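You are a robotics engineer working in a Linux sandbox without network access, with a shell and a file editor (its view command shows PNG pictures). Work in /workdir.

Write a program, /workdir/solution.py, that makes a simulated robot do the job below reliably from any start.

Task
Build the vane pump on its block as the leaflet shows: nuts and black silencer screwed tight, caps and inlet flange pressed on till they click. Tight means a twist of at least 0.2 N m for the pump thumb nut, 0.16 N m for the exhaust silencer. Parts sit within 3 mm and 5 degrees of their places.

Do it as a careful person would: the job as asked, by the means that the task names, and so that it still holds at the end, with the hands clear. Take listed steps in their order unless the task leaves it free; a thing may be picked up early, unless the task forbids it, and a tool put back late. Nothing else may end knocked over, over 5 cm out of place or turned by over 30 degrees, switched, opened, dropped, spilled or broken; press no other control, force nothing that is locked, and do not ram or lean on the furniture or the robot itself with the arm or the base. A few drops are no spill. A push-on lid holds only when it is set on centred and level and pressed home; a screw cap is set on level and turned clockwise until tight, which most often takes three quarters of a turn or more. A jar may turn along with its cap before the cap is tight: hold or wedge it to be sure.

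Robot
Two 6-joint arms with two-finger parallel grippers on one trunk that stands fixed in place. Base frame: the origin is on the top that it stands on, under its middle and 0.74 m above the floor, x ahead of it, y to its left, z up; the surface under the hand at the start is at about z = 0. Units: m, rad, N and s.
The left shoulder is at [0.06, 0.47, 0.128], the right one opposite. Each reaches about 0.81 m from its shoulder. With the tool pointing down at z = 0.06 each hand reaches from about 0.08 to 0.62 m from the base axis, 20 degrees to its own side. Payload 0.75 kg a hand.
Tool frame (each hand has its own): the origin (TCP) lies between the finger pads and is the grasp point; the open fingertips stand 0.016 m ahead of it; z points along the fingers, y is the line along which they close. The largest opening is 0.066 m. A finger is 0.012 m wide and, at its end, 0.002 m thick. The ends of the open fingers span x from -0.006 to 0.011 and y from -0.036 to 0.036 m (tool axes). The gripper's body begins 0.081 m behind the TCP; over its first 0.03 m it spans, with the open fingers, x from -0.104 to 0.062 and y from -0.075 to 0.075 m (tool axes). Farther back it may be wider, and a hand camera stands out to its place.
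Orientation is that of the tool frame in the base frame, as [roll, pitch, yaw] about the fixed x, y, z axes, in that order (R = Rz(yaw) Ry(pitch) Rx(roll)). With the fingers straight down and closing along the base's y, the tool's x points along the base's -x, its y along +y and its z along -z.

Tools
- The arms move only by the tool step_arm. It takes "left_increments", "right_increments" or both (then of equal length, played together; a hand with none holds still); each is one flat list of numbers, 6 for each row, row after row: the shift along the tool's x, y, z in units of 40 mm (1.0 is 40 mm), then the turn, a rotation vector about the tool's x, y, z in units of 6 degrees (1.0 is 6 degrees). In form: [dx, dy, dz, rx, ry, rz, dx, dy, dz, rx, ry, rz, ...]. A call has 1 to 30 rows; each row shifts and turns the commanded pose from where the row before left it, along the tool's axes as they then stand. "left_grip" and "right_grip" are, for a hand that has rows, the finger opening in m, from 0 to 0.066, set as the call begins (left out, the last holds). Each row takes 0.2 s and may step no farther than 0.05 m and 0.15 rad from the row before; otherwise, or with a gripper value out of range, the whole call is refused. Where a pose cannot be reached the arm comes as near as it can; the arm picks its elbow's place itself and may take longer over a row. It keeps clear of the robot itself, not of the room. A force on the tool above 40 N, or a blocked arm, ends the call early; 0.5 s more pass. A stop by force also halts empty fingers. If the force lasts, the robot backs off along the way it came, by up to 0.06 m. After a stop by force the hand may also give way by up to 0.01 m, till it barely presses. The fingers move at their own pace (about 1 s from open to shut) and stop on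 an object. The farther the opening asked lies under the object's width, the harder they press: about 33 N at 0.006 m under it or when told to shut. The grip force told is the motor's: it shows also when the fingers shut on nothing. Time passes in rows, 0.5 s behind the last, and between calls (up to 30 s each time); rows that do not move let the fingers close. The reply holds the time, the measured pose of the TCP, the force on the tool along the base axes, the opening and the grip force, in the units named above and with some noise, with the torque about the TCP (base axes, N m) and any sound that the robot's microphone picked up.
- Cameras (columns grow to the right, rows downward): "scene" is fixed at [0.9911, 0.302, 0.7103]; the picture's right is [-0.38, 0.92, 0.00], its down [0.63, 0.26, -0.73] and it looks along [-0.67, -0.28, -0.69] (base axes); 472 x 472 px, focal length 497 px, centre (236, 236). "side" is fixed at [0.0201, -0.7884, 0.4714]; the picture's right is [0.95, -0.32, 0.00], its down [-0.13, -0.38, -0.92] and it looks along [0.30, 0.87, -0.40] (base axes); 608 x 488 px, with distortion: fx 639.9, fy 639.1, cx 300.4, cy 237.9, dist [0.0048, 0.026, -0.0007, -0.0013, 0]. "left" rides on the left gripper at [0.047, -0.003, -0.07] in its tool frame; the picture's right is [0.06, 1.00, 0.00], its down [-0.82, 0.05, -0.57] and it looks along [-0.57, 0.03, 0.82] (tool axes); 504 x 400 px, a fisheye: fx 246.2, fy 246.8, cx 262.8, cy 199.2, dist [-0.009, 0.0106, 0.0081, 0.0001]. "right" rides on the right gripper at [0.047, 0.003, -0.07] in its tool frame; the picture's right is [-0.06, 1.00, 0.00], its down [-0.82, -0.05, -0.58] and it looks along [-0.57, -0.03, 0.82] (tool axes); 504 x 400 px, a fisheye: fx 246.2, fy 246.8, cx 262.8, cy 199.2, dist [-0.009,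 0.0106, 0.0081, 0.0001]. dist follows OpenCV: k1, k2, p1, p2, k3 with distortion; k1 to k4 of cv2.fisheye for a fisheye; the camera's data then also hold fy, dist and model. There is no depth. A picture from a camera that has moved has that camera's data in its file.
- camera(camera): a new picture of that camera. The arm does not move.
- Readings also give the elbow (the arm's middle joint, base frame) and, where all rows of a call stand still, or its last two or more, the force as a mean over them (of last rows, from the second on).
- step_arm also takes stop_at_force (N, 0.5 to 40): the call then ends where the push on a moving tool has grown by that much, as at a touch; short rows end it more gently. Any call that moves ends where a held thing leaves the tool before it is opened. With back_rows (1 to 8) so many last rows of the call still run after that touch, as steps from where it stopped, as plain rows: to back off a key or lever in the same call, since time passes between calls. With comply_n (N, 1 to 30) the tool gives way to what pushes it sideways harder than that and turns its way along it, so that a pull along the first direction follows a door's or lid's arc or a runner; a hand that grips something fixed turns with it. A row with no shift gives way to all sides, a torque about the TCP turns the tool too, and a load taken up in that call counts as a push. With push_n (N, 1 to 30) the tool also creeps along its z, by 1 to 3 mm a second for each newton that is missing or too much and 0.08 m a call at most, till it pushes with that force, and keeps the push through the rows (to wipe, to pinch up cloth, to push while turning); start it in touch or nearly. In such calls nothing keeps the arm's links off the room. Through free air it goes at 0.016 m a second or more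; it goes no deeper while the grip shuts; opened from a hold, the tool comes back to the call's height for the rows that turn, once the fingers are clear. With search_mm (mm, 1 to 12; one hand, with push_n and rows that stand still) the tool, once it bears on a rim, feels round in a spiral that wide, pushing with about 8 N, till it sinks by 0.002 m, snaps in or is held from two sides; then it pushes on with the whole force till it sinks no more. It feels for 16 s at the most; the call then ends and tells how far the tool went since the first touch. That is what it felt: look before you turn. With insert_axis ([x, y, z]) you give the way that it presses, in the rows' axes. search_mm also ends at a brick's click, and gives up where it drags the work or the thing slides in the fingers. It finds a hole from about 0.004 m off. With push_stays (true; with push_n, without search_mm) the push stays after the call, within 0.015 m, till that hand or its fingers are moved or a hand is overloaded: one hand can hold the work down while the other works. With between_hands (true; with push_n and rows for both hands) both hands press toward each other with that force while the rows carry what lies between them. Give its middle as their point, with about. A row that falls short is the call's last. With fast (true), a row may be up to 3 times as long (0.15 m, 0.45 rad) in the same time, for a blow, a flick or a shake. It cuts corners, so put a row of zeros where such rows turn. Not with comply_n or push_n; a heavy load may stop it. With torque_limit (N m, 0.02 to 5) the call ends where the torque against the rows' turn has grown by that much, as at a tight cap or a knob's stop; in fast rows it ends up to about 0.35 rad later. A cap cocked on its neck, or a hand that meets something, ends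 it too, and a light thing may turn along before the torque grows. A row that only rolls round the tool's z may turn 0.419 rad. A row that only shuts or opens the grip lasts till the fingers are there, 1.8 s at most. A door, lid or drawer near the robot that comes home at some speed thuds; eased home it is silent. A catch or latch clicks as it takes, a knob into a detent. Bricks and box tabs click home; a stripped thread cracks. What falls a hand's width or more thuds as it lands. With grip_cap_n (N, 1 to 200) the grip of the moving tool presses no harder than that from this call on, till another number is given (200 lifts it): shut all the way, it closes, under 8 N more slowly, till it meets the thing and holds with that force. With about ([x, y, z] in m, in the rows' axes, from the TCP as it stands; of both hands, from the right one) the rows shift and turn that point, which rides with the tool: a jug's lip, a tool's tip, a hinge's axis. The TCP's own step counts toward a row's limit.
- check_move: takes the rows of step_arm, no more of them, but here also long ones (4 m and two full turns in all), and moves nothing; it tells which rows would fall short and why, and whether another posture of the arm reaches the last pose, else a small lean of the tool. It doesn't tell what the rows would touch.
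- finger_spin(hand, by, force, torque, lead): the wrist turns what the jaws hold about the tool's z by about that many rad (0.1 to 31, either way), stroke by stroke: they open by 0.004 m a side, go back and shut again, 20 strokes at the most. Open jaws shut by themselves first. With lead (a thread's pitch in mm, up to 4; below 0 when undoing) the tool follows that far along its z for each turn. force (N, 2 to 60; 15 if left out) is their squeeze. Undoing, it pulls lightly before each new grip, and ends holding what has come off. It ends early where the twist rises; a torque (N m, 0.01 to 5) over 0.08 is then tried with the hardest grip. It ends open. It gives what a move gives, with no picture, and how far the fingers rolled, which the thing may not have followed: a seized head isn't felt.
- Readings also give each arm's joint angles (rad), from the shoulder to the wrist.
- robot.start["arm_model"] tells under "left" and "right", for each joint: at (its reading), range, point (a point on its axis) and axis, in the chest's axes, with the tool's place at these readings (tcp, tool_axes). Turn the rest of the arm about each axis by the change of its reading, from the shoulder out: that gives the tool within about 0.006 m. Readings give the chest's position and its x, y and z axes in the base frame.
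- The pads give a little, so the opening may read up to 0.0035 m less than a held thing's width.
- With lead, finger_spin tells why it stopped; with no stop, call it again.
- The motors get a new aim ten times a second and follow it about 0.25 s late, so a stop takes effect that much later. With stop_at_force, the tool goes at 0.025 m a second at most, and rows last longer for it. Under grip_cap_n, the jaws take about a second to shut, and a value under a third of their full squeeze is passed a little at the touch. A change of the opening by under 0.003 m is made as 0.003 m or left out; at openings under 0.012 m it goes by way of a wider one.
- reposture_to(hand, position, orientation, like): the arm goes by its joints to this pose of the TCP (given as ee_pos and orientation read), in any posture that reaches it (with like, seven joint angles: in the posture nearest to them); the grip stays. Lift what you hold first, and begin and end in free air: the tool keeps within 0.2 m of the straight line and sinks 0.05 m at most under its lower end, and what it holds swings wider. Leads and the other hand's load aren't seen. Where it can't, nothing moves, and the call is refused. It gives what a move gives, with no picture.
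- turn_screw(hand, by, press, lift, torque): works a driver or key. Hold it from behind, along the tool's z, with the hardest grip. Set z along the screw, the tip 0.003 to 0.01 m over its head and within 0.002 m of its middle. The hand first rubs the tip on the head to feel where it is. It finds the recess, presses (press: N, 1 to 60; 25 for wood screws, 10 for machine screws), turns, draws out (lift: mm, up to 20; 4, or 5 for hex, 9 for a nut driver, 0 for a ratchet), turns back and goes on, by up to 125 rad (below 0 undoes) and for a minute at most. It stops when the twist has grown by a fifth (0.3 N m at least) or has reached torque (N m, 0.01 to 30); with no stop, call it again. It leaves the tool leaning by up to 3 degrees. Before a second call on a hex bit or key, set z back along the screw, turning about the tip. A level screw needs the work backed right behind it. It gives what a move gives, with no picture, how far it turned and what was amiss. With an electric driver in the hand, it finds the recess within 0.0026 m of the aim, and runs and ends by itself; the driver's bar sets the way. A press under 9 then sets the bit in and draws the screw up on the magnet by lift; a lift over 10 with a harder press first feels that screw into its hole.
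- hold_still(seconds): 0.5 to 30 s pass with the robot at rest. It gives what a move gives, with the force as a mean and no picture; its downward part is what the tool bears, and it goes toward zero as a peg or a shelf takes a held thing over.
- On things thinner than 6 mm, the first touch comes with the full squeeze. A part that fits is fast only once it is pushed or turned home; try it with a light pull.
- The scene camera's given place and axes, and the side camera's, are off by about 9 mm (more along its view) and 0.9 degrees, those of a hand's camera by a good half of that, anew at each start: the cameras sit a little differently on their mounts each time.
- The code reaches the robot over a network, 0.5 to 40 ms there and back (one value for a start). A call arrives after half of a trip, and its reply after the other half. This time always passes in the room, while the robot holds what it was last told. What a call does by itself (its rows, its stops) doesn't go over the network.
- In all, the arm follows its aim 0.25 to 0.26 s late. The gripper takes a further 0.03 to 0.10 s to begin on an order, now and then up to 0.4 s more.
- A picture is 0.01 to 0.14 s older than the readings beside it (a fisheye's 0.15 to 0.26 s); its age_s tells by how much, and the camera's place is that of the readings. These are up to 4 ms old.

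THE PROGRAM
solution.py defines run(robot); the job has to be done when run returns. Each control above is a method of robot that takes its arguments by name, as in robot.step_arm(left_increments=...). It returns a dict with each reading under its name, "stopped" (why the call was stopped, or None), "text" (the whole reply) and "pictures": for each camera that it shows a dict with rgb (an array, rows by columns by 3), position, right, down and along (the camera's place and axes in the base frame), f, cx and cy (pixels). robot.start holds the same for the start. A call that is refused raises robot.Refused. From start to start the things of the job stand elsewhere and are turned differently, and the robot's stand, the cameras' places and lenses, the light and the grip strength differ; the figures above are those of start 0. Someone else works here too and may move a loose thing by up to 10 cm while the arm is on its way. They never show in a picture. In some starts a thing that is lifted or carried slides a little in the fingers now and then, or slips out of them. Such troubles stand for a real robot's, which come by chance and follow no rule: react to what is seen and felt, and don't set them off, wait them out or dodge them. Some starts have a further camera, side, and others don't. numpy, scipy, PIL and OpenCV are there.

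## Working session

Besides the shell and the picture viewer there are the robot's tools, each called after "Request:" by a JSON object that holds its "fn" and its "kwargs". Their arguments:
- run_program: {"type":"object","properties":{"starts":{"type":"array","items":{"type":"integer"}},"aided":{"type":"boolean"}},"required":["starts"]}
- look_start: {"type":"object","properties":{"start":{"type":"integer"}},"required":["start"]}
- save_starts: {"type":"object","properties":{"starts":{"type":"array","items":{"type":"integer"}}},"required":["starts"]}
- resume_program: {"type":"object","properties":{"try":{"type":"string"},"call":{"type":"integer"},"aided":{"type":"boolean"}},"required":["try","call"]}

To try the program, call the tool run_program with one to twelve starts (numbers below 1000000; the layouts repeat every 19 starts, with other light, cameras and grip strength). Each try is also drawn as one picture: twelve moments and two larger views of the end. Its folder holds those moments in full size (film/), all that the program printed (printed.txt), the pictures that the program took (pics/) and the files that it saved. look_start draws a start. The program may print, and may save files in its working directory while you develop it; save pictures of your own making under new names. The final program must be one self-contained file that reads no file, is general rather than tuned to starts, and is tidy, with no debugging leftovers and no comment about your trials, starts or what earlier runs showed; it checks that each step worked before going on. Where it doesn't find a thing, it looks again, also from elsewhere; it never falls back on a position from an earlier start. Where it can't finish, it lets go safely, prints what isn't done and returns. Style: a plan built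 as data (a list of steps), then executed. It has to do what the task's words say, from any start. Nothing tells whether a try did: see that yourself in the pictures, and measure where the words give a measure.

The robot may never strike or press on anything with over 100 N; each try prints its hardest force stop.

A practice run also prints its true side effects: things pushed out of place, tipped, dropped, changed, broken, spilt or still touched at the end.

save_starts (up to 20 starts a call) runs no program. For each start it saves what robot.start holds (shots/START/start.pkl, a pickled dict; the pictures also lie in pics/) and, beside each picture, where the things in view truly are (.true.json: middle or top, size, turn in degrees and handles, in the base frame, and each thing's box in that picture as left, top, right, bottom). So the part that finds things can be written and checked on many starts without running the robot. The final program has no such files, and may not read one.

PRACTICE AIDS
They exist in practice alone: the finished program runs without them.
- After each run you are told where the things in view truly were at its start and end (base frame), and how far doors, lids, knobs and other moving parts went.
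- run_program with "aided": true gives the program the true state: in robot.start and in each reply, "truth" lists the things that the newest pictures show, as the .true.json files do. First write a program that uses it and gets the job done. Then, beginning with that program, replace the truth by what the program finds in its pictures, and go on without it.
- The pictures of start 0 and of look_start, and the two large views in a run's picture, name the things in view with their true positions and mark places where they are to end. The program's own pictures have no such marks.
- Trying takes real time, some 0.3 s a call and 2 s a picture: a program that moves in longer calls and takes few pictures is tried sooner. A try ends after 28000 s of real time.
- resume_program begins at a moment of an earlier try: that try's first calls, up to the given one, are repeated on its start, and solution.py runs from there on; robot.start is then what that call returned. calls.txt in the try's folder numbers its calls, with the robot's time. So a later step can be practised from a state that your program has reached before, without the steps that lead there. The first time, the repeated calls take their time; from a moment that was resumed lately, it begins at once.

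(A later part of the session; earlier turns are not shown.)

```bash
cd /workdir; cat src/d_*.py src/e_*.py src/f_*.py
```

```text
# ---------------------------------------------------------------- the arms

SHOULDER = np.array([0.06, 0.47, 0.128])
UPPER_ARM, ELBOW_OFFSET, FOREARM, HAND = 0.3, 0.05955, 0.3, 0.1998
LOWEST = np.array([-2.2, -1.7, 0.45, -2.0, 0.25, -3.0])
HIGHEST = np.array([2.9, 1.15, 2.95, 2.0, 2.15, 3.0])
ROW = np.r_[[0.04] * 3, [6 * DEG] * 3]


class Trouble(Exception):
    """Something went wrong that a new attempt may mend."""


class Moved(Trouble):
    """A part isn't where it was when the grasp was planned."""


class Chain:
    """The six joints of one arm, as drawn."""

    def __init__(self, side):
        self.sign = -1 if side == "left" else 1
        self.shoulder = SHOULDER * [1, -self.sign, 1]

    def links(self, q):
        """The tool's pose, and a point on each joint's axis with that axis."""
        s = self.sign
        waist = about_z(s * q[0])
        upper = waist @ about_y(q[1])
        fore = upper @ about_y(q[2])
        rolled = fore @ about_z(s * q[3])
        T = np.eye(4)
        T[:3, :3] = rolled @ about_y(q[4]) @ about_z(s * q[5])
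        elbow = self.shoulder + upper @ [ELBOW_OFFSET, 0, UPPER_ARM]
        wrist = elbow + fore[:, 2] * FOREARM
        T[:3, 3] = wrist + T[:3, 2] * HAND
        points = np.array([self.shoulder, self.shoulder, elbow, wrist, wrist, wrist])
        return T, points, np.array([(0, 0, s), waist[:, 1], waist[:, 1], s * fore[:, 2], rolled[:, 1], s * T[:3, 2]])

    def tool(self, q):
        return self.links(q)[0]

    def screws(self, q):
        """The twist of each joint about the base's origin, as columns."""
        _, points, axes = self.links(q)
        return np.c_[np.cross(points, axes), axes].T

    def joints(self, T):
        """The joint angles for a pose of the tool (stretched out if it lies too far)."""
        wrist = T[:3, 3] - T[:3, 2] * HAND - self.shoulder
        azimuth, radius = np.arctan2(wrist[1], wrist[0]), np.hypot(wrist[0], wrist[1])
        upper, slant = np.hypot(ELBOW_OFFSET, UPPER_ARM), np.arctan2(ELBOW_OFFSET, UPPER_ARM)
        bend = np.arccos(np.clip((wrist @ wrist - upper ** 2 - FOREARM ** 2) / (2 * upper * FOREARM), -1, 1))
        lean = np.arctan2(radius, wrist[2]) - np.arctan2(FOREARM * np.sin(bend), upper + FOREARM * np.cos(bend))
        M = (about_z(azimuth) @ about_y(lean + bend)).T @ T[:3, :3]
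        return np.array([self.sign * azimuth, lean - slant, bend + slant, self.sign * np.arctan2(M[1, 2], M[0, 2]),
                         np.arccos(np.clip(M[2, 2], -1, 1)), self.sign * np.arctan2(M[2, 1], -M[2, 0])])

    @staticmethod
    def levers(q):
        """How far the wrist stands out from the shoulder and from the elbow."""
        fore = FOREARM * np.sin(q[1] + q[2])
        return np.array([UPPER_ARM * np.sin(q[1]) + ELBOW_OFFSET * np.cos(q[1]) + fore, fore])


class Arm:
    """One arm. Joint angles are those that the motors read; poses are true ones, by way of
    `errors`: six joint offsets, two link flexes, the base's twist and the fingers' twist."""
    ERROR_SPREAD = np.r_[[0.015] * 3, [0.05] * 3, [0.015] * 2, [0.002] * 3, [0.004] * 3, [0.0003] * 3, [0.003] * 3]
    PLAY = np.array([0.0007, 0.0008, 0.001, 0.0015, 0.0015, 0.002])
    FLEX = np.array([0.0015, 0.002, 0.002, 0.007, 0.005, 0.012])

    def __init__(self, robot, side):
        self.robot, self.side, self.chain = robot, side, Chain(side)
        self.errors = np.zeros(20)
        self.mount = MOUNTS[side]
        self.held, self.stopped, self.sounds = None, None, ""
        self.read(robot.start)
        self.aim, self.drive, self.sag = self.q, np.zeros(6), np.zeros(6)

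    def listen(self, reply):
        self.sounds += str(reply.get("heard", ""))
        return reply

    def read(self, reply):
        T = np.eye(4)
        T[:3, :3] = Rotation.from_euler("xyz", reply[self.side + "_orientation"]).as_matrix()
        T[:3, 3] = reply[self.side + "_ee_pos"]
        self.q = self.chain.joints(T)
        self.gap, self.squeeze = reply[self.side + "_finger_gap"], reply[self.side + "_finger_force"]
        self.torque = T[:3, 2] @ reply[self.side + "_torque"]
        self.posture = list(reply[self.side + "_joint angles"])
        self.force = np.array(reply[self.side + "_ft_force"]) #DEV
        return self.listen(reply)

    # Between readings and true poses

    def offsets(self, q):
        return self.errors[:6] + np.r_[0, self.errors[6:8] * self.chain.levers(q), 0, 0, 0]

    def frames(self):
        return pose(self.errors[8:11], self.errors[11:14]), pose(self.errors[14:17], self.errors[17:20])

    def tool(self, q=None):
        q = self.q if q is None else q
        base, tips = self.frames()
        return base @ self.chain.tool(q + self.offsets(q)) @ tips

    def joints(self, T):
        base, tips = self.frames()
        true = self.chain.joints(inv(base) @ T @ inv(tips))
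        return true - self.offsets(true - self.offsets(true))

    def reaches(self, T):
        q = self.joints(T)
        return (q > LOWEST).all() and (q < HIGHEST).all()

    def error_rates(self, q):
        """How each of the errors moves the hand, as twists about the base's origin."""
        screws = self.chain.screws(q + self.offsets(q))
        return np.c_[screws, screws[:, 1:3] * self.chain.levers(q), np.eye(6), adjoint(self.tool(q))]

    # Moving against the joints' friction

    def friction(self, q):
        return np.array([3.0, 6 + 32 * self.chain.levers(q)[0], 9.5, 3.5, 4.5, 3.5]) * 0.001

    def command(self, q, drive):
        """The aim that holds the joints at q, each one about to slip the way of its drive (-1 to 1)."""
        weight = np.array([0, 63 * self.chain.levers(q)[0] - 6, 7, -1, 0.5, 0]) * 0.001
        return q - weight - self.sag + drive * self.friction(q)

    def rows(self, aims, stride, turn):
        rows, q, T = [], self.aim, self.chain.tool(self.aim)
        for aim in aims:
            step = twist(inv(T) @ self.chain.tool(aim))
            count = int(max(norm(step[:3]) / stride, norm(step[3:]) / turn, np.abs(aim - q).max() / turn)) + 1
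            for share in np.arange(1, count + 1) / count:
                between = q + (aim - q) * share
                T, before = self.chain.tool(between), T
                rows.append((twist(inv(before) @ T) / ROW, between))
            q = aim
        return rows

    def send(self, aims, grip=None, stride=0.042, turn=0.13, **options):
        """Step through these aims. Tells whether the arm went all the way."""
        rows = self.rows(aims, stride, turn)
        if turn > 0.14:
            options["fast"] = True
        if grip is not None:
            options[self.side + "_grip"] = float(np.clip(grip, 0, FULL_GAP))
        for first in range(0, len(rows), 30):
            batch = rows[first:first + 30]
            options[self.side + "_increments"] = [float(x) for row, _ in batch for x in row]
            self.stopped = self.read(self.robot.step_arm(**options))["stopped"]
            if self.stopped:
                trace('STOP',self.stopped[:90],self.force,self.q) #DEV
                self.restart()
                return False
            self.aim = batch[-1][1]
        return True

    def allows(self, path):
        """Whether the robot would follow these joint angles without meeting its own body."""
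        end = self.tool(path[-1])
        leeway = [self.joints(shift(x, y, -0.008) @ end) for x in (-0.004, 0.004) for y in (-0.004, 0.004)]
        aims = [self.command(q, 0) for q in path[::-len(path) // 24][::-1] + leeway]
        poses = [self.chain.tool(q) for q in (self.aim, *aims)]
        rows = [twist(inv(a) @ b) / ROW for a, b in zip(poses, poses[1:])]
        return "fall short" not in self.robot.check_move(**{self.side + "_increments": np.ravel(rows).tolist()})["text"]

    def follow(self, path, relax=True, **options):
        """Move along these joint angles, taking up the friction before each joint turns back."""
        aims, q, drive = [], self.q, self.drive
        for goal in path:
            turned = np.clip(drive + (goal - q) / 0.002, -1, 1)
            if np.abs(turned - drive).max() > 0.5:
                aims.append(self.command(q, turned))
            aims.append(self.command(goal, turned))
            went, q, drive = goal - q, goal, turned
        if relax:
            aims += [aims[-1]] * 3 + [self.command(q, 0)]
        start = self.q
        if not self.send(aims, **options):
            return False
        self.drive = np.zeros(6) if relax else drive
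        self.sag += 0.3 * relax * np.clip(self.q - q, -0.01, 0.01) * (np.abs(q - start) > 0.01)
        return True

    def line(self, T, step=0.012):
        """Joint angles along the straight way from the tool's pose to T."""
        start = self.tool()
        way = twist(inv(start) @ T)
        count = int(max(norm(way[:3]) / step, norm(way[3:]) / 0.1)) + 1
        return [self.joints(start @ pose(way[:3] * share, way[3:] * share)) for share in np.arange(1, count + 1) / count]

    def grip(self, gap, **options):
        """Set the fingers' opening (0 to squeeze), and wait for them."""
        for _ in range(3):
            self.send([self.aim] * 2, grip=gap, **options)
            if abs(self.gap - gap) < 0.003 if gap else self.squeeze > 10:
                break

    def relax(self):
        """Stop pushing on whatever the tool touches."""
        self.drive = np.zeros(6)
        self.send([self.command(self.q, 0)])

    def restart(self):
        """Give the arm a known aim that holds it where it is; after a stop the robot has set its own."""
        aim, self.aim, self.drive = self.command(self.q, 0), self.q, np.zeros(6)
        T = self.chain.tool(aim)
        with suppress(self.robot.Refused):
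            self.read(self.robot.reposture_to(hand=self.side, position=T[:3, 3].tolist(), like=self.posture,
                                              orientation=Rotation.from_matrix(T[:3, :3]).as_euler("xyz").tolist()))
            self.aim = aim

    def part(self):
        """The pose of the part in the hand; `held` has it in the tool's frame."""
        return self.tool() @ self.held.T

    def grips(self):
        width = self.held.grip.width
        return max(width - 0.006, 0.0012) < self.gap < width + 0.003 and "left the tool" not in str(self.stopped)

    def check_grip(self):
        if self.held and not self.grips():
            raise Trouble(f"the {self.held.kind.name} isn't between the fingers")

    def clicked(self):
        """Whether a catch was heard to take, and not to come free since."""
        return max(self.sounds.rfind("snap"), self.sounds.rfind("click")) > self.sounds.rfind("pop")

    def picture(self):
        return self.listen(self.robot.camera(camera=self.side))["pictures"][self.side]

    def view(self, picture, q=None):
        tool = self.tool(q)
        view = View(picture, tool @ self.mount)
        view.screens = bodies(fingers(round(self.gap / MM)), tool)
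        return view

    def find_mount(self, pictures):
        """Where the camera sits on the hand, from the fingers' edges in pictures with this opening."""
        views, shape = [View(p, MOUNTS[self.side]) for p in pictures], finger_edges(self.gap)
        spread = [0.005] * 3 + [0.006] * 3
        starts = [np.eye(4)] + [pose(sign * 0.006 * axis) for axis in np.eye(3) for sign in (1, -1)]
        fit = max((fit_shape(views, shape, np.eye(4), spread, (20, 12, 6, 3, 2), start) for start in starts),
                  key=lambda fit: fit.support)
        self.mount = inv(fit.T) @ MOUNTS[self.side]
        return fit.score


class Calibration:
    """The block's place and the arms' errors, solved from pictures of the block."""

    def __init__(self, arms, block):
        self.arms, self.block = arms, block
        self.covariance = None

    def solve(self, sightings, rounds=4):
        prior = np.r_[Arm.ERROR_SPREAD, Arm.ERROR_SPREAD, 0.1, 0.1, 0.5] ** -2.0
        floor = np.diag(np.r_[[0.2 * MM] * 3, [0.08 * DEG] * 3] ** 2)
        for _ in range(rounds):
            information = np.diag(prior)
            pull = -prior * np.r_[self.arms[0].errors, self.arms[1].errors, 0, 0, 0]
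            to_block = adjoint(inv(self.block))
            for arm, q, view, fit in sightings:
                miss = twist(inv(self.block) @ arm.tool(q) @ arm.mount @ inv(view.T) @ fit.T)
                own = to_block @ arm.error_rates(q)
                weight = np.linalg.inv(2 * fit.covariance + floor + (own[:, :6] * Arm.PLAY ** 2) @ own[:, :6].T)
                weight /= 1 + miss @ weight @ miss / 12
                rates = np.zeros((6, 43))
                rates[:, 20 * self.arms.index(arm):][:, :20] = own
                rates[[0, 1, 5], [40, 41, 42]] = -1
                information += rates.T @ weight @ rates
                pull -= rates.T @ weight @ miss
            self.covariance = np.linalg.inv(information)
            step = self.covariance @ pull
            for index, arm in enumerate(self.arms):
                arm.errors = arm.errors + step[20 * index:][:20]
            self.block = self.block @ shift(*step[40:42]) @ turn_z(step[42])

    def doubt(self, arm, q):
        """The covariance of the block's pose as this arm's camera should see it from these joint angles."""
        own = adjoint(inv(self.block)) @ arm.error_rates(q)
        rates = np.zeros((6, 43))
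        rates[:, 20 * self.arms.index(arm):][:, :20] = own
        rates[[0, 1, 5], [40, 41, 42]] = -1
        return (2 * rates @ self.covariance @ rates.T + (own[:, :6] * Arm.FLEX ** 2) @ own[:, :6].T
                + np.diag(np.r_[[0.5 * MM] * 3, [0.1 * DEG] * 3] ** 2))


# ---------------------------------------------------------------- finding things on the table

SIGHT = 0.6


class Chart:
    """A view drawn to scale onto level planes, in a square round a centre, for matching outlines."""
    LEVEL = 0.006

    def __init__(self, view, centre, size, cell):
        self.view, self.cell, self.spectra = view, cell, {}
        self.count = fft.next_fast_len(int(size / cell))
        steps = (np.arange(self.count) - self.count // 2) * cell
        self.grid = np.stack(np.meshgrid(centre[0] + steps, centre[1] + steps, indexing="ij"), -1)

    def spectrum(self, level):
        """The transform of the edges on one level: their clearness, turned by twice their angle."""
        if level not in self.spectra:
            points = np.dstack([self.grid, np.full(self.grid.shape[:2], level * self.LEVEL)])
            coarse = points[::4, ::4].reshape(-1, 3)
            seen = self.view.sees(coarse) & (norm(coarse - self.view.T[:3, 3]) < SIGHT)
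            seen = cv2.resize(seen.reshape(len(points[::4]), -1).astype(np.float32), points.shape[:2]) > 0.9
            image = np.log(np.maximum(self.view.sample(self.view.project(points)), 0) + 30)
            slope = (cv2.Sobel(image, -1, 0, 1) + 1j * cv2.Sobel(image, -1, 1, 0)) / 8
            field = (slope ** 2).mean(-1) / ((np.abs(slope) ** 2).mean(-1) + Edges.FAINT ** 2) * seen
            self.spectra[level] = fft.fft2(gaussian_filter(field, 0.7).astype(np.complex64))
        return self.spectra[level]

    def matches(self, shape, rest, period, keep):
        """The best poses of a shape that rests like this and may be turned any way."""
        points, tangents, _, _, seen = visible_edges(shape, apply(inv(rest), (0, 0, 5.0)))
        points, tangents = apply(rest, points[seen]), tangents[seen] @ rest[:3, :3].T
        places, ways = points[:, 0] + 1j * points[:, 1], -(tangents[:, 0] + 1j * tangents[:, 1]) ** 2
        levels = np.round(points[:, 2] / self.LEVEL).astype(int)
        main = [level for level in set(levels) if np.abs(ways[levels == level]).sum() > 0.08 * np.abs(ways).sum()]
        turns = int(period * np.abs(places).max() / (2.2 * self.cell)) + 1
        yaws, scores = np.arange(turns) * period / turns, []
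        for yaw in yaws:
            total = 0
            for level in main:
                at = places[levels == level] * np.exp(1j * yaw) / self.cell
                stencil = np.zeros((self.count, self.count), np.complex64)
                np.add.at(stencil, (np.round(at.real).astype(int), np.round(at.imag).astype(int)),
                          ways[levels == level] * np.exp(2j * yaw))
                total = total + self.spectrum(level) * fft.fft2(stencil).conj()
            scores.append(fft.ifft2(total).real / np.abs(ways).sum())
        best, turn = np.max(scores, 0), np.argmax(scores, 0)
        peaks = np.argwhere((best == maximum_filter(best, 9)) & (best > 0.15))
        peaks = sorted(map(tuple, peaks), key=lambda at: -best[at])[:keep]
        return [(best[at], shift(*self.grid[at]) @ turn_z(yaws[turn[at]]) @ rest) for at in peaks]


def table_spread(T, along, up, tilt, turn):
    """The covariance, in a thing's own axes, of such doubts about its place on the table."""
    to_own = adjoint(inv(T) @ shift(*T[:2, 3]))
    return to_own @ np.diag(np.array([along, along, up, tilt, tilt, turn]) ** 2) @ to_own.T


def best_fit(view, shape, guess, covariance, tries, reaches=(12, 6, 3, 2)):
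    """The best of several fits that begin round about the guess."""
    starts = np.random.default_rng(0).multivariate_normal(np.zeros(6), covariance, tries) * 0.6
    starts[0] = 0
    return max((fit_shape([view], shape, guess, covariance, reaches, guess @ pose(w[:3], w[3:])) for w in starts),
               key=lambda fit: fit.support)


class Thing:
    """Something of a kind that stands at T, or is held there with a grip."""

    def __init__(self, kind, T, grip=None):
        self.kind, self.T, self.grip = kind, T, grip

    def middle(self):
        return apply(self.T, self.kind.solid.middle)


def tint_fits(view, kind, T, lowest=0):
    """Whether the picture has the kind's colour where such a thing, from this height up, would stand."""
    points = apply(T, kind.solid.points[kind.solid.points[:, 2] >= lowest])
    points = points[view.sees(points, 0)]
    if len(points) < 3:
        return False
    mask = np.zeros(view.rgb.shape[:2], np.uint8)
    cv2.fillConvexPoly(mask, cv2.convexHull(view.project(points).round().astype(np.int32)), 1)
    inner = cv2.erode(mask, np.ones((3, 3), np.uint8))
    around = cv2.dilate(mask, np.ones((21, 21), np.uint8)) > cv2.dilate(mask, np.ones((7, 7), np.uint8))
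    own, table = (np.percentile(view.image[where], share, 0) + 10
                  for where, share in (((inner if inner.any() else mask) > 0, 50), (around, 60)))
    red, green, blue = np.log(own / table)
    tint = np.array([red - green, blue - green, (red + green + blue) / 3])
    return (tint > kind.tint[0]).all() and (tint < kind.tint[1]).all()


def weigh(views, kind, T, along, up, tilt, turn):
    """Fit a part to all views at once. Each view scores on its own, as its camera may be a little off."""
    T = fit_shape(views, kind.shape, T, table_spread(T, along, up, tilt, turn), (8, 5, 3, 2)).T
    fits = [fit_shape([view], kind.shape, T, table_spread(T, 0.0012, 0.0006, 0.005, 0.01), (2, 2)) for view in views[:5]]
    return Fit(T, np.mean([fit.score for fit in fits]), sum(fit.support for fit in fits))


def merit(fit):
    return fit.score ** 3 * fit.support


class Bench:
    """What is known of the table: fixtures, loose parts, and parts that are built in."""

    def __init__(self, block):
        self.block = Thing(BLOCK, block)
        self.fixtures = [self.block, Thing(TRUNK, np.eye(4)),
                         *[Thing(ARM_FOOT, shift(SHOULDER[0], side * SHOULDER[1])) for side in (1, -1)]]
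        self.loose = [Thing(kind, block @ shift(RACK_X * MM, y * MM, RACK_FOOT * MM)) for kind, y in RACKED]
        self.built, self.ruled_out = [], []

    def things(self, but=None):
        return [thing for thing in self.fixtures + self.loose + self.built if thing is not but]

    def build_in(self, part):
        """Plates and stators become part of the block's shape, which then has more edges to go by."""
        if part.kind.period > np.pi:
            T = inv(self.block.T) @ part.T
            self.block.kind = Kind("block", self.block.kind.shape + [prism.placed(T) for prism in part.kind.shape])
        else:
            self.built.append(part)

    def room(self, solid, T, but=None):
        """The least gap between a solid at T and the things on the table."""
        back = inv(T)
        return min(solid.apart(thing.kind.solid, back @ thing.T) for thing in self.things(but))

    def taken(self, points, but=None):
        return any(thing.kind.solid.distance(apply(inv(thing.T), points)) < 0 for thing in self.things(but))

    def screened(self, view, kind, T, but=None):
        """The view, knowing of the things that may hide something of this kind at T."""
        view, eye = copy.copy(view), view.T[:3, 3]
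        way = apply(T, kind.solid.middle) - eye
        for thing in self.things(but):
            share = np.clip((thing.middle() - eye) @ way / (way @ way), 0, 1)
            if norm(eye + share * way - thing.middle()) < thing.kind.solid.radius + share * kind.solid.radius:
                view.screens = view.screens + bodies(thing.kind.shape, thing.T)
        return view

    def showing(self, views, kind, T, but=None):
        """The views, nearest first, in which most of such a thing would show."""
        near = sorted((view for view in views if norm(view.T[:3, 3] - T[:3, 3]) < SIGHT),
                      key=lambda view: norm(view.T[:3, 3] - T[:3, 3]))
        screened = (self.screened(view, kind, T, but) for view in near)
        return [view for view in screened if Edges(view, kind.shape, T, 1).share > 0.6]

    def judge(self, views, kind, T):
        """How well the views bear out a thing of this kind near T: its height, colour and edges."""
        views = self.showing(views, kind, T)[:8]
        free = weigh(views, kind, T, 0.01, 0.01, 0.005, 0.06) if views else None
        if (not views or abs(free.T[2, 3] - T[2, 3]) > 0.006 or self.taken(apply(free.T, [kind.solid.middle]))
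                or np.mean([tint_fits(view, kind, free.T) for view in views[:4]]) < 0.5):
            return Fit(T)
        free.T = fit_shape(views, kind.shape, T, table_spread(T, 0.01, 0.0005, 0.005, 0.06), (3, 2), free.T).T
        return free

    def lifted(self, view, kind, T, highest):
        """T, slid toward the camera till it lies on the known things and not in them; None if that is too far."""
        ray = view.T[:3, 3] - T[:3, 3]
        places = (shift(*ray * rise / ray[2]) @ T for rise in np.arange(0, highest + MM, 0.003))
        return next((T for T in places if self.room(kind.solid, T) > (-0.003 if highest else -0.008)), None)

    def candidates(self, view, kind, rest, highest):
        """Places in a view that look like a part lying this way, on the table or on something low."""
        if view.chart is None:
            foot = view.on_level(view.centre - (0, 0.3 * view.focal[1]), 0)
            view.chart = Chart(view, view.T[:3, 3] + np.clip(foot - view.T[:3, 3], -0.2, 0.2),
                               np.clip(2 * view.T[2, 3], 0.3, 0.7), np.clip(view.T[2, 3] / 150, 0.001, 0.0022))
        upright = abs(rest[2, 2]) > 0.9
        turns = [0, 90, 180, 270] if not upright else [0, 180] if kind.period > np.pi else [0]
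        matches = view.chart.matches(kind.shape, rest, kind.period if upright else 2 * np.pi, 40)
        places = (self.lifted(view, kind, T, highest) for _, T in matches if tint_fits(view, kind, T))
        places = (T for T in places if T is not None and self.showing([view], kind, T)
                  and not any(thing.kind is kind and norm(thing.middle() - Thing(kind, T).middle()) < 0.012
                              for thing in self.ruled_out))
        for place in islice(places, 6 if highest else 4):
            seen = self.screened(view, kind, place)
            for T in (place @ inv(rest) @ turn_z(turn * DEG) @ rest for turn in turns):
                fit = fit_shape([seen], kind.shape, T, table_spread(T, 0.005, 0.001, 0.005, 0.15), (7, 4, 2))
                if fit.score > 0.4 and tint_fits(seen, kind, fit.T):
                    yield fit.T

    def search(self, views, kind, fallen=False):
        """The best fit of a further part of this kind. A fallen one may lie any way, and on other things."""
        best = Fit(None)
        for view, rest in product(views, kind.rests if fallen else kind.rests[:1]):
            fits = [self.judge(views, kind, T) for T in self.candidates(view, kind, rest, 0.04 * fallen)]
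            best = max([best, *(fit for fit in fits if fit.score > (0.42 if fallen else 0.5))], key=merit)
            if best.score > 0.68:
                break
        return best

    def identify(self, views, part):
        """How a part lies, from close views: of all ways to rest on the table, else at any height and slant."""
        kind, middle = part.kind, part.middle()
        views = [self.screened(view, kind, part.T, part) for view in views]
        ways = [turn_z(yaw) @ rest for rest in kind.rests
                for yaw in np.arange(0, (kind.period or 0.1) if abs(rest[2, 2]) > 0.9 else 6.28, 20 * DEG)]
        best = max((weigh(views, kind, shift(*middle[:2]) @ T, 0.005, 0.0006, 0.005, 0.2) for T in ways), key=merit)
        if best.score < 0.72:
            ways = [shift(*middle - apply(T, kind.solid.middle)) @ T for T in ways]
            free = max((weigh(views, kind, T, 0.005, 0.005, 0.25, 0.2) for T in ways), key=merit)
            best = free if merit(free) > 1.5 * merit(best) else best
        return best

    def find_leaflet(self, views):
        """Fit the leaflet's stand, which faces the robot from behind the block."""
        views = sorted(views, key=lambda view: -view.sees(apply(self.block.T @ shift(0.2), LEAFLET.solid.points)).sum())
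        guesses = [self.block.T @ shift(0.21, y) for y in np.arange(-0.2, 0.21, 0.025)]
        fits = [fit_shape(views[:5], LEAFLET.shape, T, table_spread(T, 0.03, 0.001, 0.003, 0.08), (20, 12, 6, 3))
                for T in guesses]
        best = max(fits, key=lambda fit: fit.support)
        self.fixtures.append(Thing(LEAFLET, best.T))
        return best.score
```

```bash
cd /workdir; cat src/g_*.py src/h_*.py
```

```text
# ---------------------------------------------------------------- choosing grips and ways

CRUISE = 0.19
STEEPEST = 58
PAD = shift(0.0033, 0, 0.011)
Grasp = namedtuple("Grasp", "cost tool grip gap")
Leg = namedtuple("Leg", "arm take give target")


def lean(yaw, pitch=0):
    """The tool pointing down, turned by yaw and then tipped towards its camera (degrees)."""
    return turn_z(yaw * DEG) @ turn_y(-pitch * DEG) @ DOWN


def slant(tool):
    return np.arccos(np.clip(-tool[2, 2], -1, 1))


def raised(T, by):
    return shift(z=by) @ T


def at_height(T, z):
    return raised(T, z - T[2, 3])


def swung(T, axis, angle):
    """A pose turned about the upright through a point."""
    return shift(*axis[:2]) @ turn_z(angle) @ shift(*-axis[:2]) @ T


def tips(tool):
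    return apply(tool, FINGER_CORNERS[0][:4] * MM)


@lru_cache(None)
def holds(kind):
    """The grips of a part with the poses of the tool in its frame. In each, the fingertips
    stay off the table however the part may lie."""
    found = []
    upwards = [np.array([0, 0, 1.0])] + [rest[2, :3] * (s, s, 1) for rest in kind.rests for s in (1, -1)]
    for grip in kind.grips:
        for yaw, pitch in product(grip.sides, np.r_[-4, 4, np.arange(-180, 180, 7.5)]):
            G = shift(z=grip.height) @ lean(yaw, pitch) @ inv(PAD) @ shift(-grip.aside)
            for up in upwards:
                if abs(up @ G[:3, 1]) < 0.1 and up @ G[:3, 2] < -np.cos(STEEPEST * DEG):
                    heights = kind.solid.points @ up
                    lowest = heights.min() + min(2.5 * MM, np.ptp(heights) / 3)
                    G = shift(*up * max(lowest - (tips(G) @ up).min(), 0)) @ G
            if hand(round(grip.width / MM) + 3).apart(kind.solid, inv(G)) > 0:
                found.append((grip, G))
    return found


def strain(arm, tool):
    """What a pose costs for slant, stretch and nearness to the joints' ends (inf if out of reach)."""
    q = arm.joints(tool)
    if (q < LOWEST).any() or (q > HIGHEST).any():
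        return np.inf
    return (0.3 * (slant(tool) / (35 * DEG)) ** 2 + 3 * max(1 - q[2], 0) ** 2 + 0.1 * q[3] ** 2
            + 0.01 * q[5] ** 2 + 2 * max(abs(q[5]) - 2.5, 0) ** 2 + 3 * max(q[4] - 1.9, 0, 0.5 - q[4]) ** 2)


def in_reach(arm, tool):
    """The pose, tipped outward as little as is needed to reach it with a bent elbow."""
    outward = unit((tool[:3, 3] - arm.chain.shoulder) * [1, 1, 0])
    for angle in np.arange(0, 45, 2.5) * DEG:
        tipped = pose(tool[:3, 3], np.cross(outward, (0, 0, angle))) @ shift(*-tool[:3, 3]) @ tool
        if arm.joints(tipped)[2] > 0.7:
            return tipped
    return tool


def column(arm, T, top):
    """Joint angles straight up from T to the height of `top`."""
    heights = np.linspace(T[2, 3], top[2, 3], int(abs(top[2, 3] - T[2, 3]) / 0.03) + 2)[1:]
    return [arm.joints(in_reach(arm, at_height(T, z))) for z in heights if z > T[2, 3]]


class Router:
    """Chooses the arm, the grip and, where one grip won't do, stops on the table on a part's way."""
    LEG = 1.0

    def __init__(self, bench, arms):
        self.bench, self.arms = bench, arms
        self.barred = []

    def room(self, arm, tool, gap, but=None):
        """The least gap between the hand and anything else."""
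        solid = hand(round(gap / MM))
        return min(self.bench.room(solid, tool, but), 2 * apply(tool, solid.points)[:, 2].min())

    def grasp(self, arm, grip, tool, but):
        """The cost of coming straight down to this pose, and the opening to do it with."""
        above = [raised(tool, 0.02), in_reach(arm, raised(tool, 0.05)), in_reach(arm, at_height(tool, CRUISE))]
        best = Grasp(np.inf, tool, grip, 0)
        if not all(arm.reaches(T) for T in above) or not arm.reaches(raised(tool, 0.025)):
            return best
        worry = sum(weight for other, T, weight in self.barred
                    if other is arm and norm(twist(inv(T) @ tool) / ROW) < 1.5)
        shut = self.room(arm, tool, grip.width, but)
        for extra, gap in zip((0, 0.15), grip.openings) if shut > MM else ():
            room = min(shut, self.room(arm, tool, gap, but))
            if room > MM:
                room = min(room, *(self.room(arm, T, gap, but) for T in above))
            if room > MM and worry + extra + (2.5 * MM / room) ** 2 < best.cost:
                best = Grasp(worry + extra + (2.5 * MM / room) ** 2, tool, grip, gap)
            if best.cost < 0.3:
                break
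        return best

    def options(self, kind, T, but=None, steepest=STEEPEST):
        """For each arm and hold, the best grasp of a part at T."""
        spins = [turn_z(a) for a in np.arange(0, 6.28, kind.period or 15 * DEG)]
        found = {}
        for index, (grip, G) in enumerate(holds(kind)):
            if grip is not kind.grips[0] and steepest < STEEPEST:
                continue
            tools = [tool for tool in (T @ spin @ G for spin in spins)
                     if abs(tool[2, 1]) < (0.6 if kind.period else 0.15) and slant(tool) < steepest * DEG]
            for arm in self.arms:
                best = Grasp(8.0, None, grip, 0)
                costs = [strain(arm, tool) + 0.4 * (slant(tool) / (steepest * DEG)) ** 2 + 8 * tool[2, 1] ** 2
                         for tool in tools]
                for cost, tool in sorted(zip(costs, tools), key=lambda pair: pair[0]):
                    if cost + 0.05 > best.cost:
                        break
                    grasp = self.grasp(arm, grip, tool, but)
                    best = min(best, grasp._replace(cost=cost + grasp.cost), key=lambda grasp: grasp.cost)
                if best.tool is not None:
                    found[arm, index] = best
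        return found

    def stops(self, part):
        """Poses for a part on free spots of the table, the handiest for both arms first."""
        kind, spots = part.kind, []
        probe = Solid([Prism(circle(kind.solid.radius / MM + 25, step=6), 0, 60)])
        grid = [(x, y) for x in np.arange(0.12, 0.5, 0.02) for y in np.arange(-0.4, 0.41, 0.02)]
        for spot in sorted(grid, key=lambda spot: np.hypot(spot[0] - SHOULDER[0], abs(spot[1]) + SHOULDER[1])):
            if (len(spots) < 8 and all(norm(np.subtract(spot, other)) > 0.09 for other in spots)
                    and self.bench.room(probe, shift(*spot), part) > 0):
                spots.append(spot)
        rests = [kind.rest(np.eye(4))] + [rest for rest in kind.rests
                                          if abs(rest[2, 2]) < 0.9 and part.T[2, 2] < 0.9]
        return [shift(*spot) @ turn_z(yaw) @ rest for spot in spots for rest in rests
                for yaw in np.arange(0, (kind.period or 0.1) if rest[2, 2] > 0.9 else 6.28, 45 * DEG)]

    def leg(self, taking, giving, target):
        """The cheapest leg that joins these options, with its cost."""
        shared = [(self.LEG + taking[key].cost + giving[key].cost, Leg(key[0], taking[key], giving[key], target))
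                  for key in taking if key in giving]
        return min(shared, key=lambda pair: pair[0], default=(np.inf, None))

    def route(self, part, target, steepest):
        """The legs that take a part to the target, to be held there at no more than this slant."""
        kind = part.kind
        start, goal = self.options(kind, part.T, part), self.options(kind, target, part, steepest)
        if not start or not goal:
            return None
        cost, last = self.leg(start, goal, target)
        best = (cost, [last] if last else None)
        if cost < 2 * self.LEG + 1:
            return best[1]
        stops = [(T, self.options(kind, T, part)) for T in self.stops(part)]
        reached = [(0.0, [], start)]
        for _ in range(3):
            further = []
            for T, options in stops:
                ways = [(so_far, legs, *self.leg(taking, options, T)) for so_far, legs, taking in reached]
                so_far, legs, cost, leg = min(ways, key=lambda way: way[0] + way[2], default=(np.inf, 0, 0, 0))
                if so_far + cost + self.LEG < best[0]:
                    further.append((so_far + cost, legs + [leg], options))
                    rest, last = self.leg(options, goal, target)
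                    if so_far + cost + rest < best[0]:
                        best = (so_far + cost + rest, legs + [leg, last])
            reached = further
        return best[1]

    def aside(self, part):
        """A neighbour that keeps the fingers from a part, and a leg that takes it elsewhere."""
        neighbours = sorted(self.bench.loose, key=lambda other: norm(other.middle() - part.middle()))[1:4]
        for other in neighbours if not self.options(part.kind, part.T, part) else ():
            self.bench.loose.remove(other)
            freed = self.options(part.kind, part.T, part)
            self.bench.loose.append(other)
            taking = self.options(other.kind, other.T, other) if freed else {}
            legs = [self.leg(taking, self.options(other.kind, T, other), T)
                    for T in (self.stops(other) if taking else []) if norm(T[:3, 3] - part.T[:3, 3]) > 0.09]
            cost, leg = min(legs, key=lambda pair: pair[0], default=(np.inf, None))
            if leg:
                return other, leg
        return None, None


# ---------------------------------------------------------------- moving and looking

PARKED = (0.3, 0.45, 0.3, 0, 0)
SURVEY = [(0.3, 0.42, 0.28, 0, 0), (0.36, 0.42, 0.28, 10, 30), (0.3, 0.17, 0.28, 0, 28), (0.28, 0.17, 0.27, 0, 0),
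          (0.28, 0.14, 0.27, -45, 0), (0.24, 0.17, 0.28, -90, 25), (0.24, 0.22, 0.27, -90, 0),
          (0.25, 0.24, 0.28, -170, 10), (0.27, 0.33, 0.27, 160, 0), (0.3, 0.42, 0.28, -90, 0)]
CLOSE_UPS = [(45, 10), (0, 0), (0, 30), (-45, 10), (-90, 20), (-135, 10)]
ALL_SIDES = [(0, 10), (-60, 15), (60, 15), (-120, 10), (120, 10), (180, 0), (0, 35), (-30, 35), (30, 35)]
ASLANT, PLUMB = (-0.3, 0, 0.954), (0, 0, 1)


def own_side(arm, x, y, z, yaw, pitch):
    """A pose given for the left hand, for either hand."""
    side = -arm.chain.sign
    return shift(x, side * y, z) @ lean(side * yaw, pitch)


def looking_at(arm, point, R, distance, along=ASLANT):
    """The pose of the tool, turned like R, whose camera has the point this far off along this line."""
    return shift(*(point - R[:3, :3] @ (arm.mount[:3, 3] + distance * np.array(along)))) @ R


def between(a, b):
    count = int(np.abs(b - a).max() / 0.06) + 1
    return [a + (b - a) * share for share in np.arange(1, count + 1) / count]


class Explorer:
    """Moves the arms clear of things, and learns from their cameras where everything is."""

    def __init__(self, robot):
        self.robot = robot
        self.arms = [Arm(robot, "left"), Arm(robot, "right")]
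        self.bench = self.router = self.calibration = None

    def go(self, arm, path, **options):
        """Follow these joint angles. The joints' friction alone can stop a move, so one stop is forgiven."""
        if not arm.follow(path, **options):
            arm.check_grip()
            nearest = int(np.argmin(norm(np.array(path) - arm.q)))
            if not arm.follow(path[nearest:], **{**options, "stride": 0.02}):
                raise Trouble(f"the {arm.side} arm was stopped: {arm.stopped}")

    def move(self, arm, T, step=0.012, **options):
        self.go(arm, arm.line(T, step), **options)

    def clear(self, arm, path):
        """The least gap to other things along these joint angles."""
        least = Solid.FAR
        for q in path if self.bench else ():
            tool = arm.tool(q)
            least = min(least, self.router.room(arm, tool, arm.gap))
            if arm.held:
                least = min(least, self.bench.room(arm.held.kind.solid, tool @ arm.held.T))
        return least

    def way(self, arm, T):
        """Joint angles that lead up from here, over and down to T."""
        ways = []
        for height, by_home in ((CRUISE, 0), (0.24, 0), (0.3, 0), (CRUISE, 1), (0.3, 1)):
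            ends = (arm.tool(), T)
            start, end = (in_reach(arm, at_height(E, height)) if E[2, 3] < height else E for E in ends)
            stops = [arm.joints(E) for E in (start, *[own_side(arm, *PARKED)] * by_home, end)]
            over = [q for a, b in zip(stops, stops[1:]) for q in between(a, b)]
            ways.append((self.clear(arm, over), column(arm, ends[0], start) + over + column(arm, T, end)[-2::-1]))
            if ways[-1][0] > 0.015:
                break
        return max(ways, key=lambda way: way[0])[1] + [arm.joints(T)]

    def rise(self, arm):
        """Lift the hand straight up into free air."""
        path = column(arm, arm.tool(), at_height(arm.tool(), CRUISE - 0.01))
        if path:
            self.go(arm, path)

    def park(self, arm):
        T = own_side(arm, *PARKED)
        if norm(arm.tool()[:3, 3] - T[:3, 3]) > 0.04:
            self.go(arm, self.way(arm, T))

    def make_way(self, arm):
        self.park(self.arms[1 - self.arms.index(arm)])

    def travel(self, arm, T, grip=None):
        """Bring the tool to T, with the other arm out of the way."""
        self.make_way(arm)
        if grip and self.bench and self.router.room(arm, arm.tool(), grip) < 0.008:
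            self.rise(arm)
        self.go(arm, self.way(arm, T), grip=grip)

    def shoot(self, arm, T):
        self.travel(arm, T, FULL_GAP)
        return arm, arm.q, arm.picture()

    def tour(self, higher=0):
        return [self.shoot(arm, raised(own_side(arm, *place), higher)) for arm in self.arms for place in SURVEY]

    def close_ups(self):
        middle = apply(self.bench.block.T, (0, 0, 0.03))
        poses = [(arm, looking_at(arm, middle, lean(-arm.chain.sign * yaw, pitch), 0.24))
                 for arm in self.arms[::-1] for yaw, pitch in CLOSE_UPS]
        return [self.shoot(arm, T) for arm, T in poses
                if strain(arm, T) < 1 and self.router.room(arm, T, FULL_GAP) > 0.019]

    def find_block(self, shots):
        """A first calibration, from the pictures in which the block is plain to see. Tells whether it is."""
        sightings = []
        for arm, q, picture in shots:
            view = arm.view(picture, q)
            for _, T in Chart(view, (0.3, 0), 0.9, 0.004).matches(BLOCK.shape[:5], np.eye(4), 2 * np.pi, 2):
                fit = best_fit(view, BLOCK.shape, T, table_spread(T, 0.008, 0.012, 0.05, 0.05), 3)
                if fit.score > 0.45 and fit.share > 0.4:
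                    sightings.append((arm, q, view, fit))
        best = max((fit for *_, fit in sightings), key=lambda fit: fit.support, default=None)
        sightings = [(*where, fit) for *where, fit in sightings
                     if (np.abs(twist(inv(best.T) @ fit.T)) < [0.06] * 3 + [0.25] * 3).all()]
        if len({arm for arm, *_ in sightings}) < 2:
            return False
        self.calibration = Calibration(self.arms, shift(*best.T[:2, 3]) @ turn_z(yaw_of(best.T)))
        self.calibration.solve(sightings, 8)
        return True

    def calibrate(self, shots):
        sightings = []
        for arm, q, picture in shots:
            view = arm.view(picture, q)
            fit = best_fit(view, BLOCK.shape, self.calibration.block, self.calibration.doubt(arm, q), 3, (8, 4, 2, 2))
            if fit.score > 0.45 and fit.share > 0.25:
                sightings.append((arm, q, view, fit))
        self.calibration.solve(sightings)
        self.bench = Bench(self.calibration.block)
        self.router = Router(self.bench, self.arms)
        views = [arm.view(picture, q) for arm, q, picture in shots]
        self.bench.find_leaflet(views)
        trace('calibrated',len(sightings),twist(self.calibration.block)*SC,[a.errors[:6]*57.3 for a in self.arms]) #DEV
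        return views

    def survey(self):
        """Look over the whole table: calibrate the arms on the block, and find the parts."""
        for arm in self.arms:
            arm.restart()
        for higher in (0, -0.04, 0.04):
            shots = self.tour(higher)
            for arm in self.arms:
                arm.find_mount([picture for owner, _, picture in shots if owner is arm][::4])
            if self.find_block(shots):
                break
        else:
            raise Trouble("the block wasn't found")
        self.calibrate(shots)
        views = self.calibrate(shots + self.close_ups())
        for kind in SCATTERED:
            fit = self.bench.search(views, kind)
            if fit.score:
                self.bench.loose.append(Thing(kind, fit.T))
                self.bench.loose[-1].score=fit.score #DEV
        trace('found',[(p.kind.name,round(getattr(p,'score',0),2)) for p in self.bench.loose[4:]]) #DEV

    def look(self, arm):
        return arm.view(arm.picture())

    def refit(self, view, part, along):
        """Fit a part anew near where it was. Tells whether it is there."""
        seen = self.bench.screened(view, part.kind, part.T, part)
        turn = 12 * along if part.kind.period or abs(part.T[2, 2]) < 0.9 else 0.001
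        fit, reverse = (best_fit(seen, part.kind.shape, T, table_spread(T, along, 0.002, 0.008, turn), 5)
                        for T in (part.T, swung(part.T, part.middle(), np.pi)))
        fit = reverse if reverse.support > 1.15 * fit.support + 2 and turn > 0.001 else fit
        trace('refit',part.kind.name,round(fit.score,2),round(fit.share,2),twist(inv(part.T)@fit.T)*SC,note('refit',seen,[(part.kind.shape,fit.T)])) #DEV
        if fit.score < 0.33 or abs(fit.T[2, 3] - part.T[2, 3]) > 0.005 or not tint_fits(seen, part.kind, fit.T):
            return False
        part.T = fit.T
        return True

    def viewpoints(self, arm, point, distance, turns, along=ASLANT):
        """Poses, turned by these yaws and pitches, from which the hand's camera can look at a point."""
        for yaw, pitch in turns:
            T = looking_at(arm, point, lean(-arm.chain.sign * yaw, pitch), distance, along)
            if strain(arm, T) < 1.5 and self.router.room(arm, T, FULL_GAP) > 0.015:
                yield T

    def views_of(self, point, distance):
        """Views of a point from all round, by the nearer arm first."""
        for arm in sorted(self.arms, key=lambda arm: norm(arm.chain.shoulder - point)):
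            for T in self.viewpoints(arm, point, distance, ALL_SIDES):
                self.travel(arm, T, FULL_GAP)
                yield self.look(arm)

    def confirm(self, part):
        """Look closely at what seems to be a part, and take it as a loose one if it is."""
        self.bench.loose.append(part)
        views = list(islice(self.views_of(part.middle(), 0.17), 3))
        fit = self.bench.identify(views, part) if views else Fit(part.T)
        trace('confirm',part.kind.name,len(views),round(fit.score,2),round(fit.support),Thing(part.kind,fit.T).middle()*1000,fit.T[2,:3],[note('confirm',self.bench.screened(v,part.kind,fit.T,part),[(part.kind.shape,fit.T)]) for v in views]) #DEV
        self.bench.loose.remove(part)
        if (fit.score < 0.5 or self.bench.taken(apply(fit.T, [part.kind.solid.middle]))
                or np.mean([tint_fits(view, part.kind, fit.T) for view in views]) < 0.5):
            self.bench.ruled_out.append(part)
            return False
        part.T = fit.T
        self.bench.loose.append(part)
        return True

    def seek(self, kind, near=None):
        """Find a part of this kind: round about where it was, then anywhere."""
        def batches():
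            nearby = self.views_of(near * [1, 1, 0], 0.28) if near is not None else iter(())
            yield from iter(lambda: list(islice(nearby, 2)), [])
            yield [arm.view(picture, q) for arm, q, picture in self.tour() + self.close_ups()]

        views, self.bench.ruled_out = [], []
        for batch in batches():
            views = batch + views
            for _ in range(2):
                fit = self.bench.search(views, kind, fallen=True)
                trace('seek',kind.name,len(views),round(fit.score,2),fit.score and Thing(kind,fit.T).middle()*1000,[note('seek',v,[(kind.shape,fit.T)] if fit.score else []) for v in batch[:2]]) #DEV
                if not fit.score:
                    break
                if self.confirm(Thing(kind, fit.T)):
                    return self.bench.loose[-1]
        raise Trouble(f"no {kind.name} was found")
```

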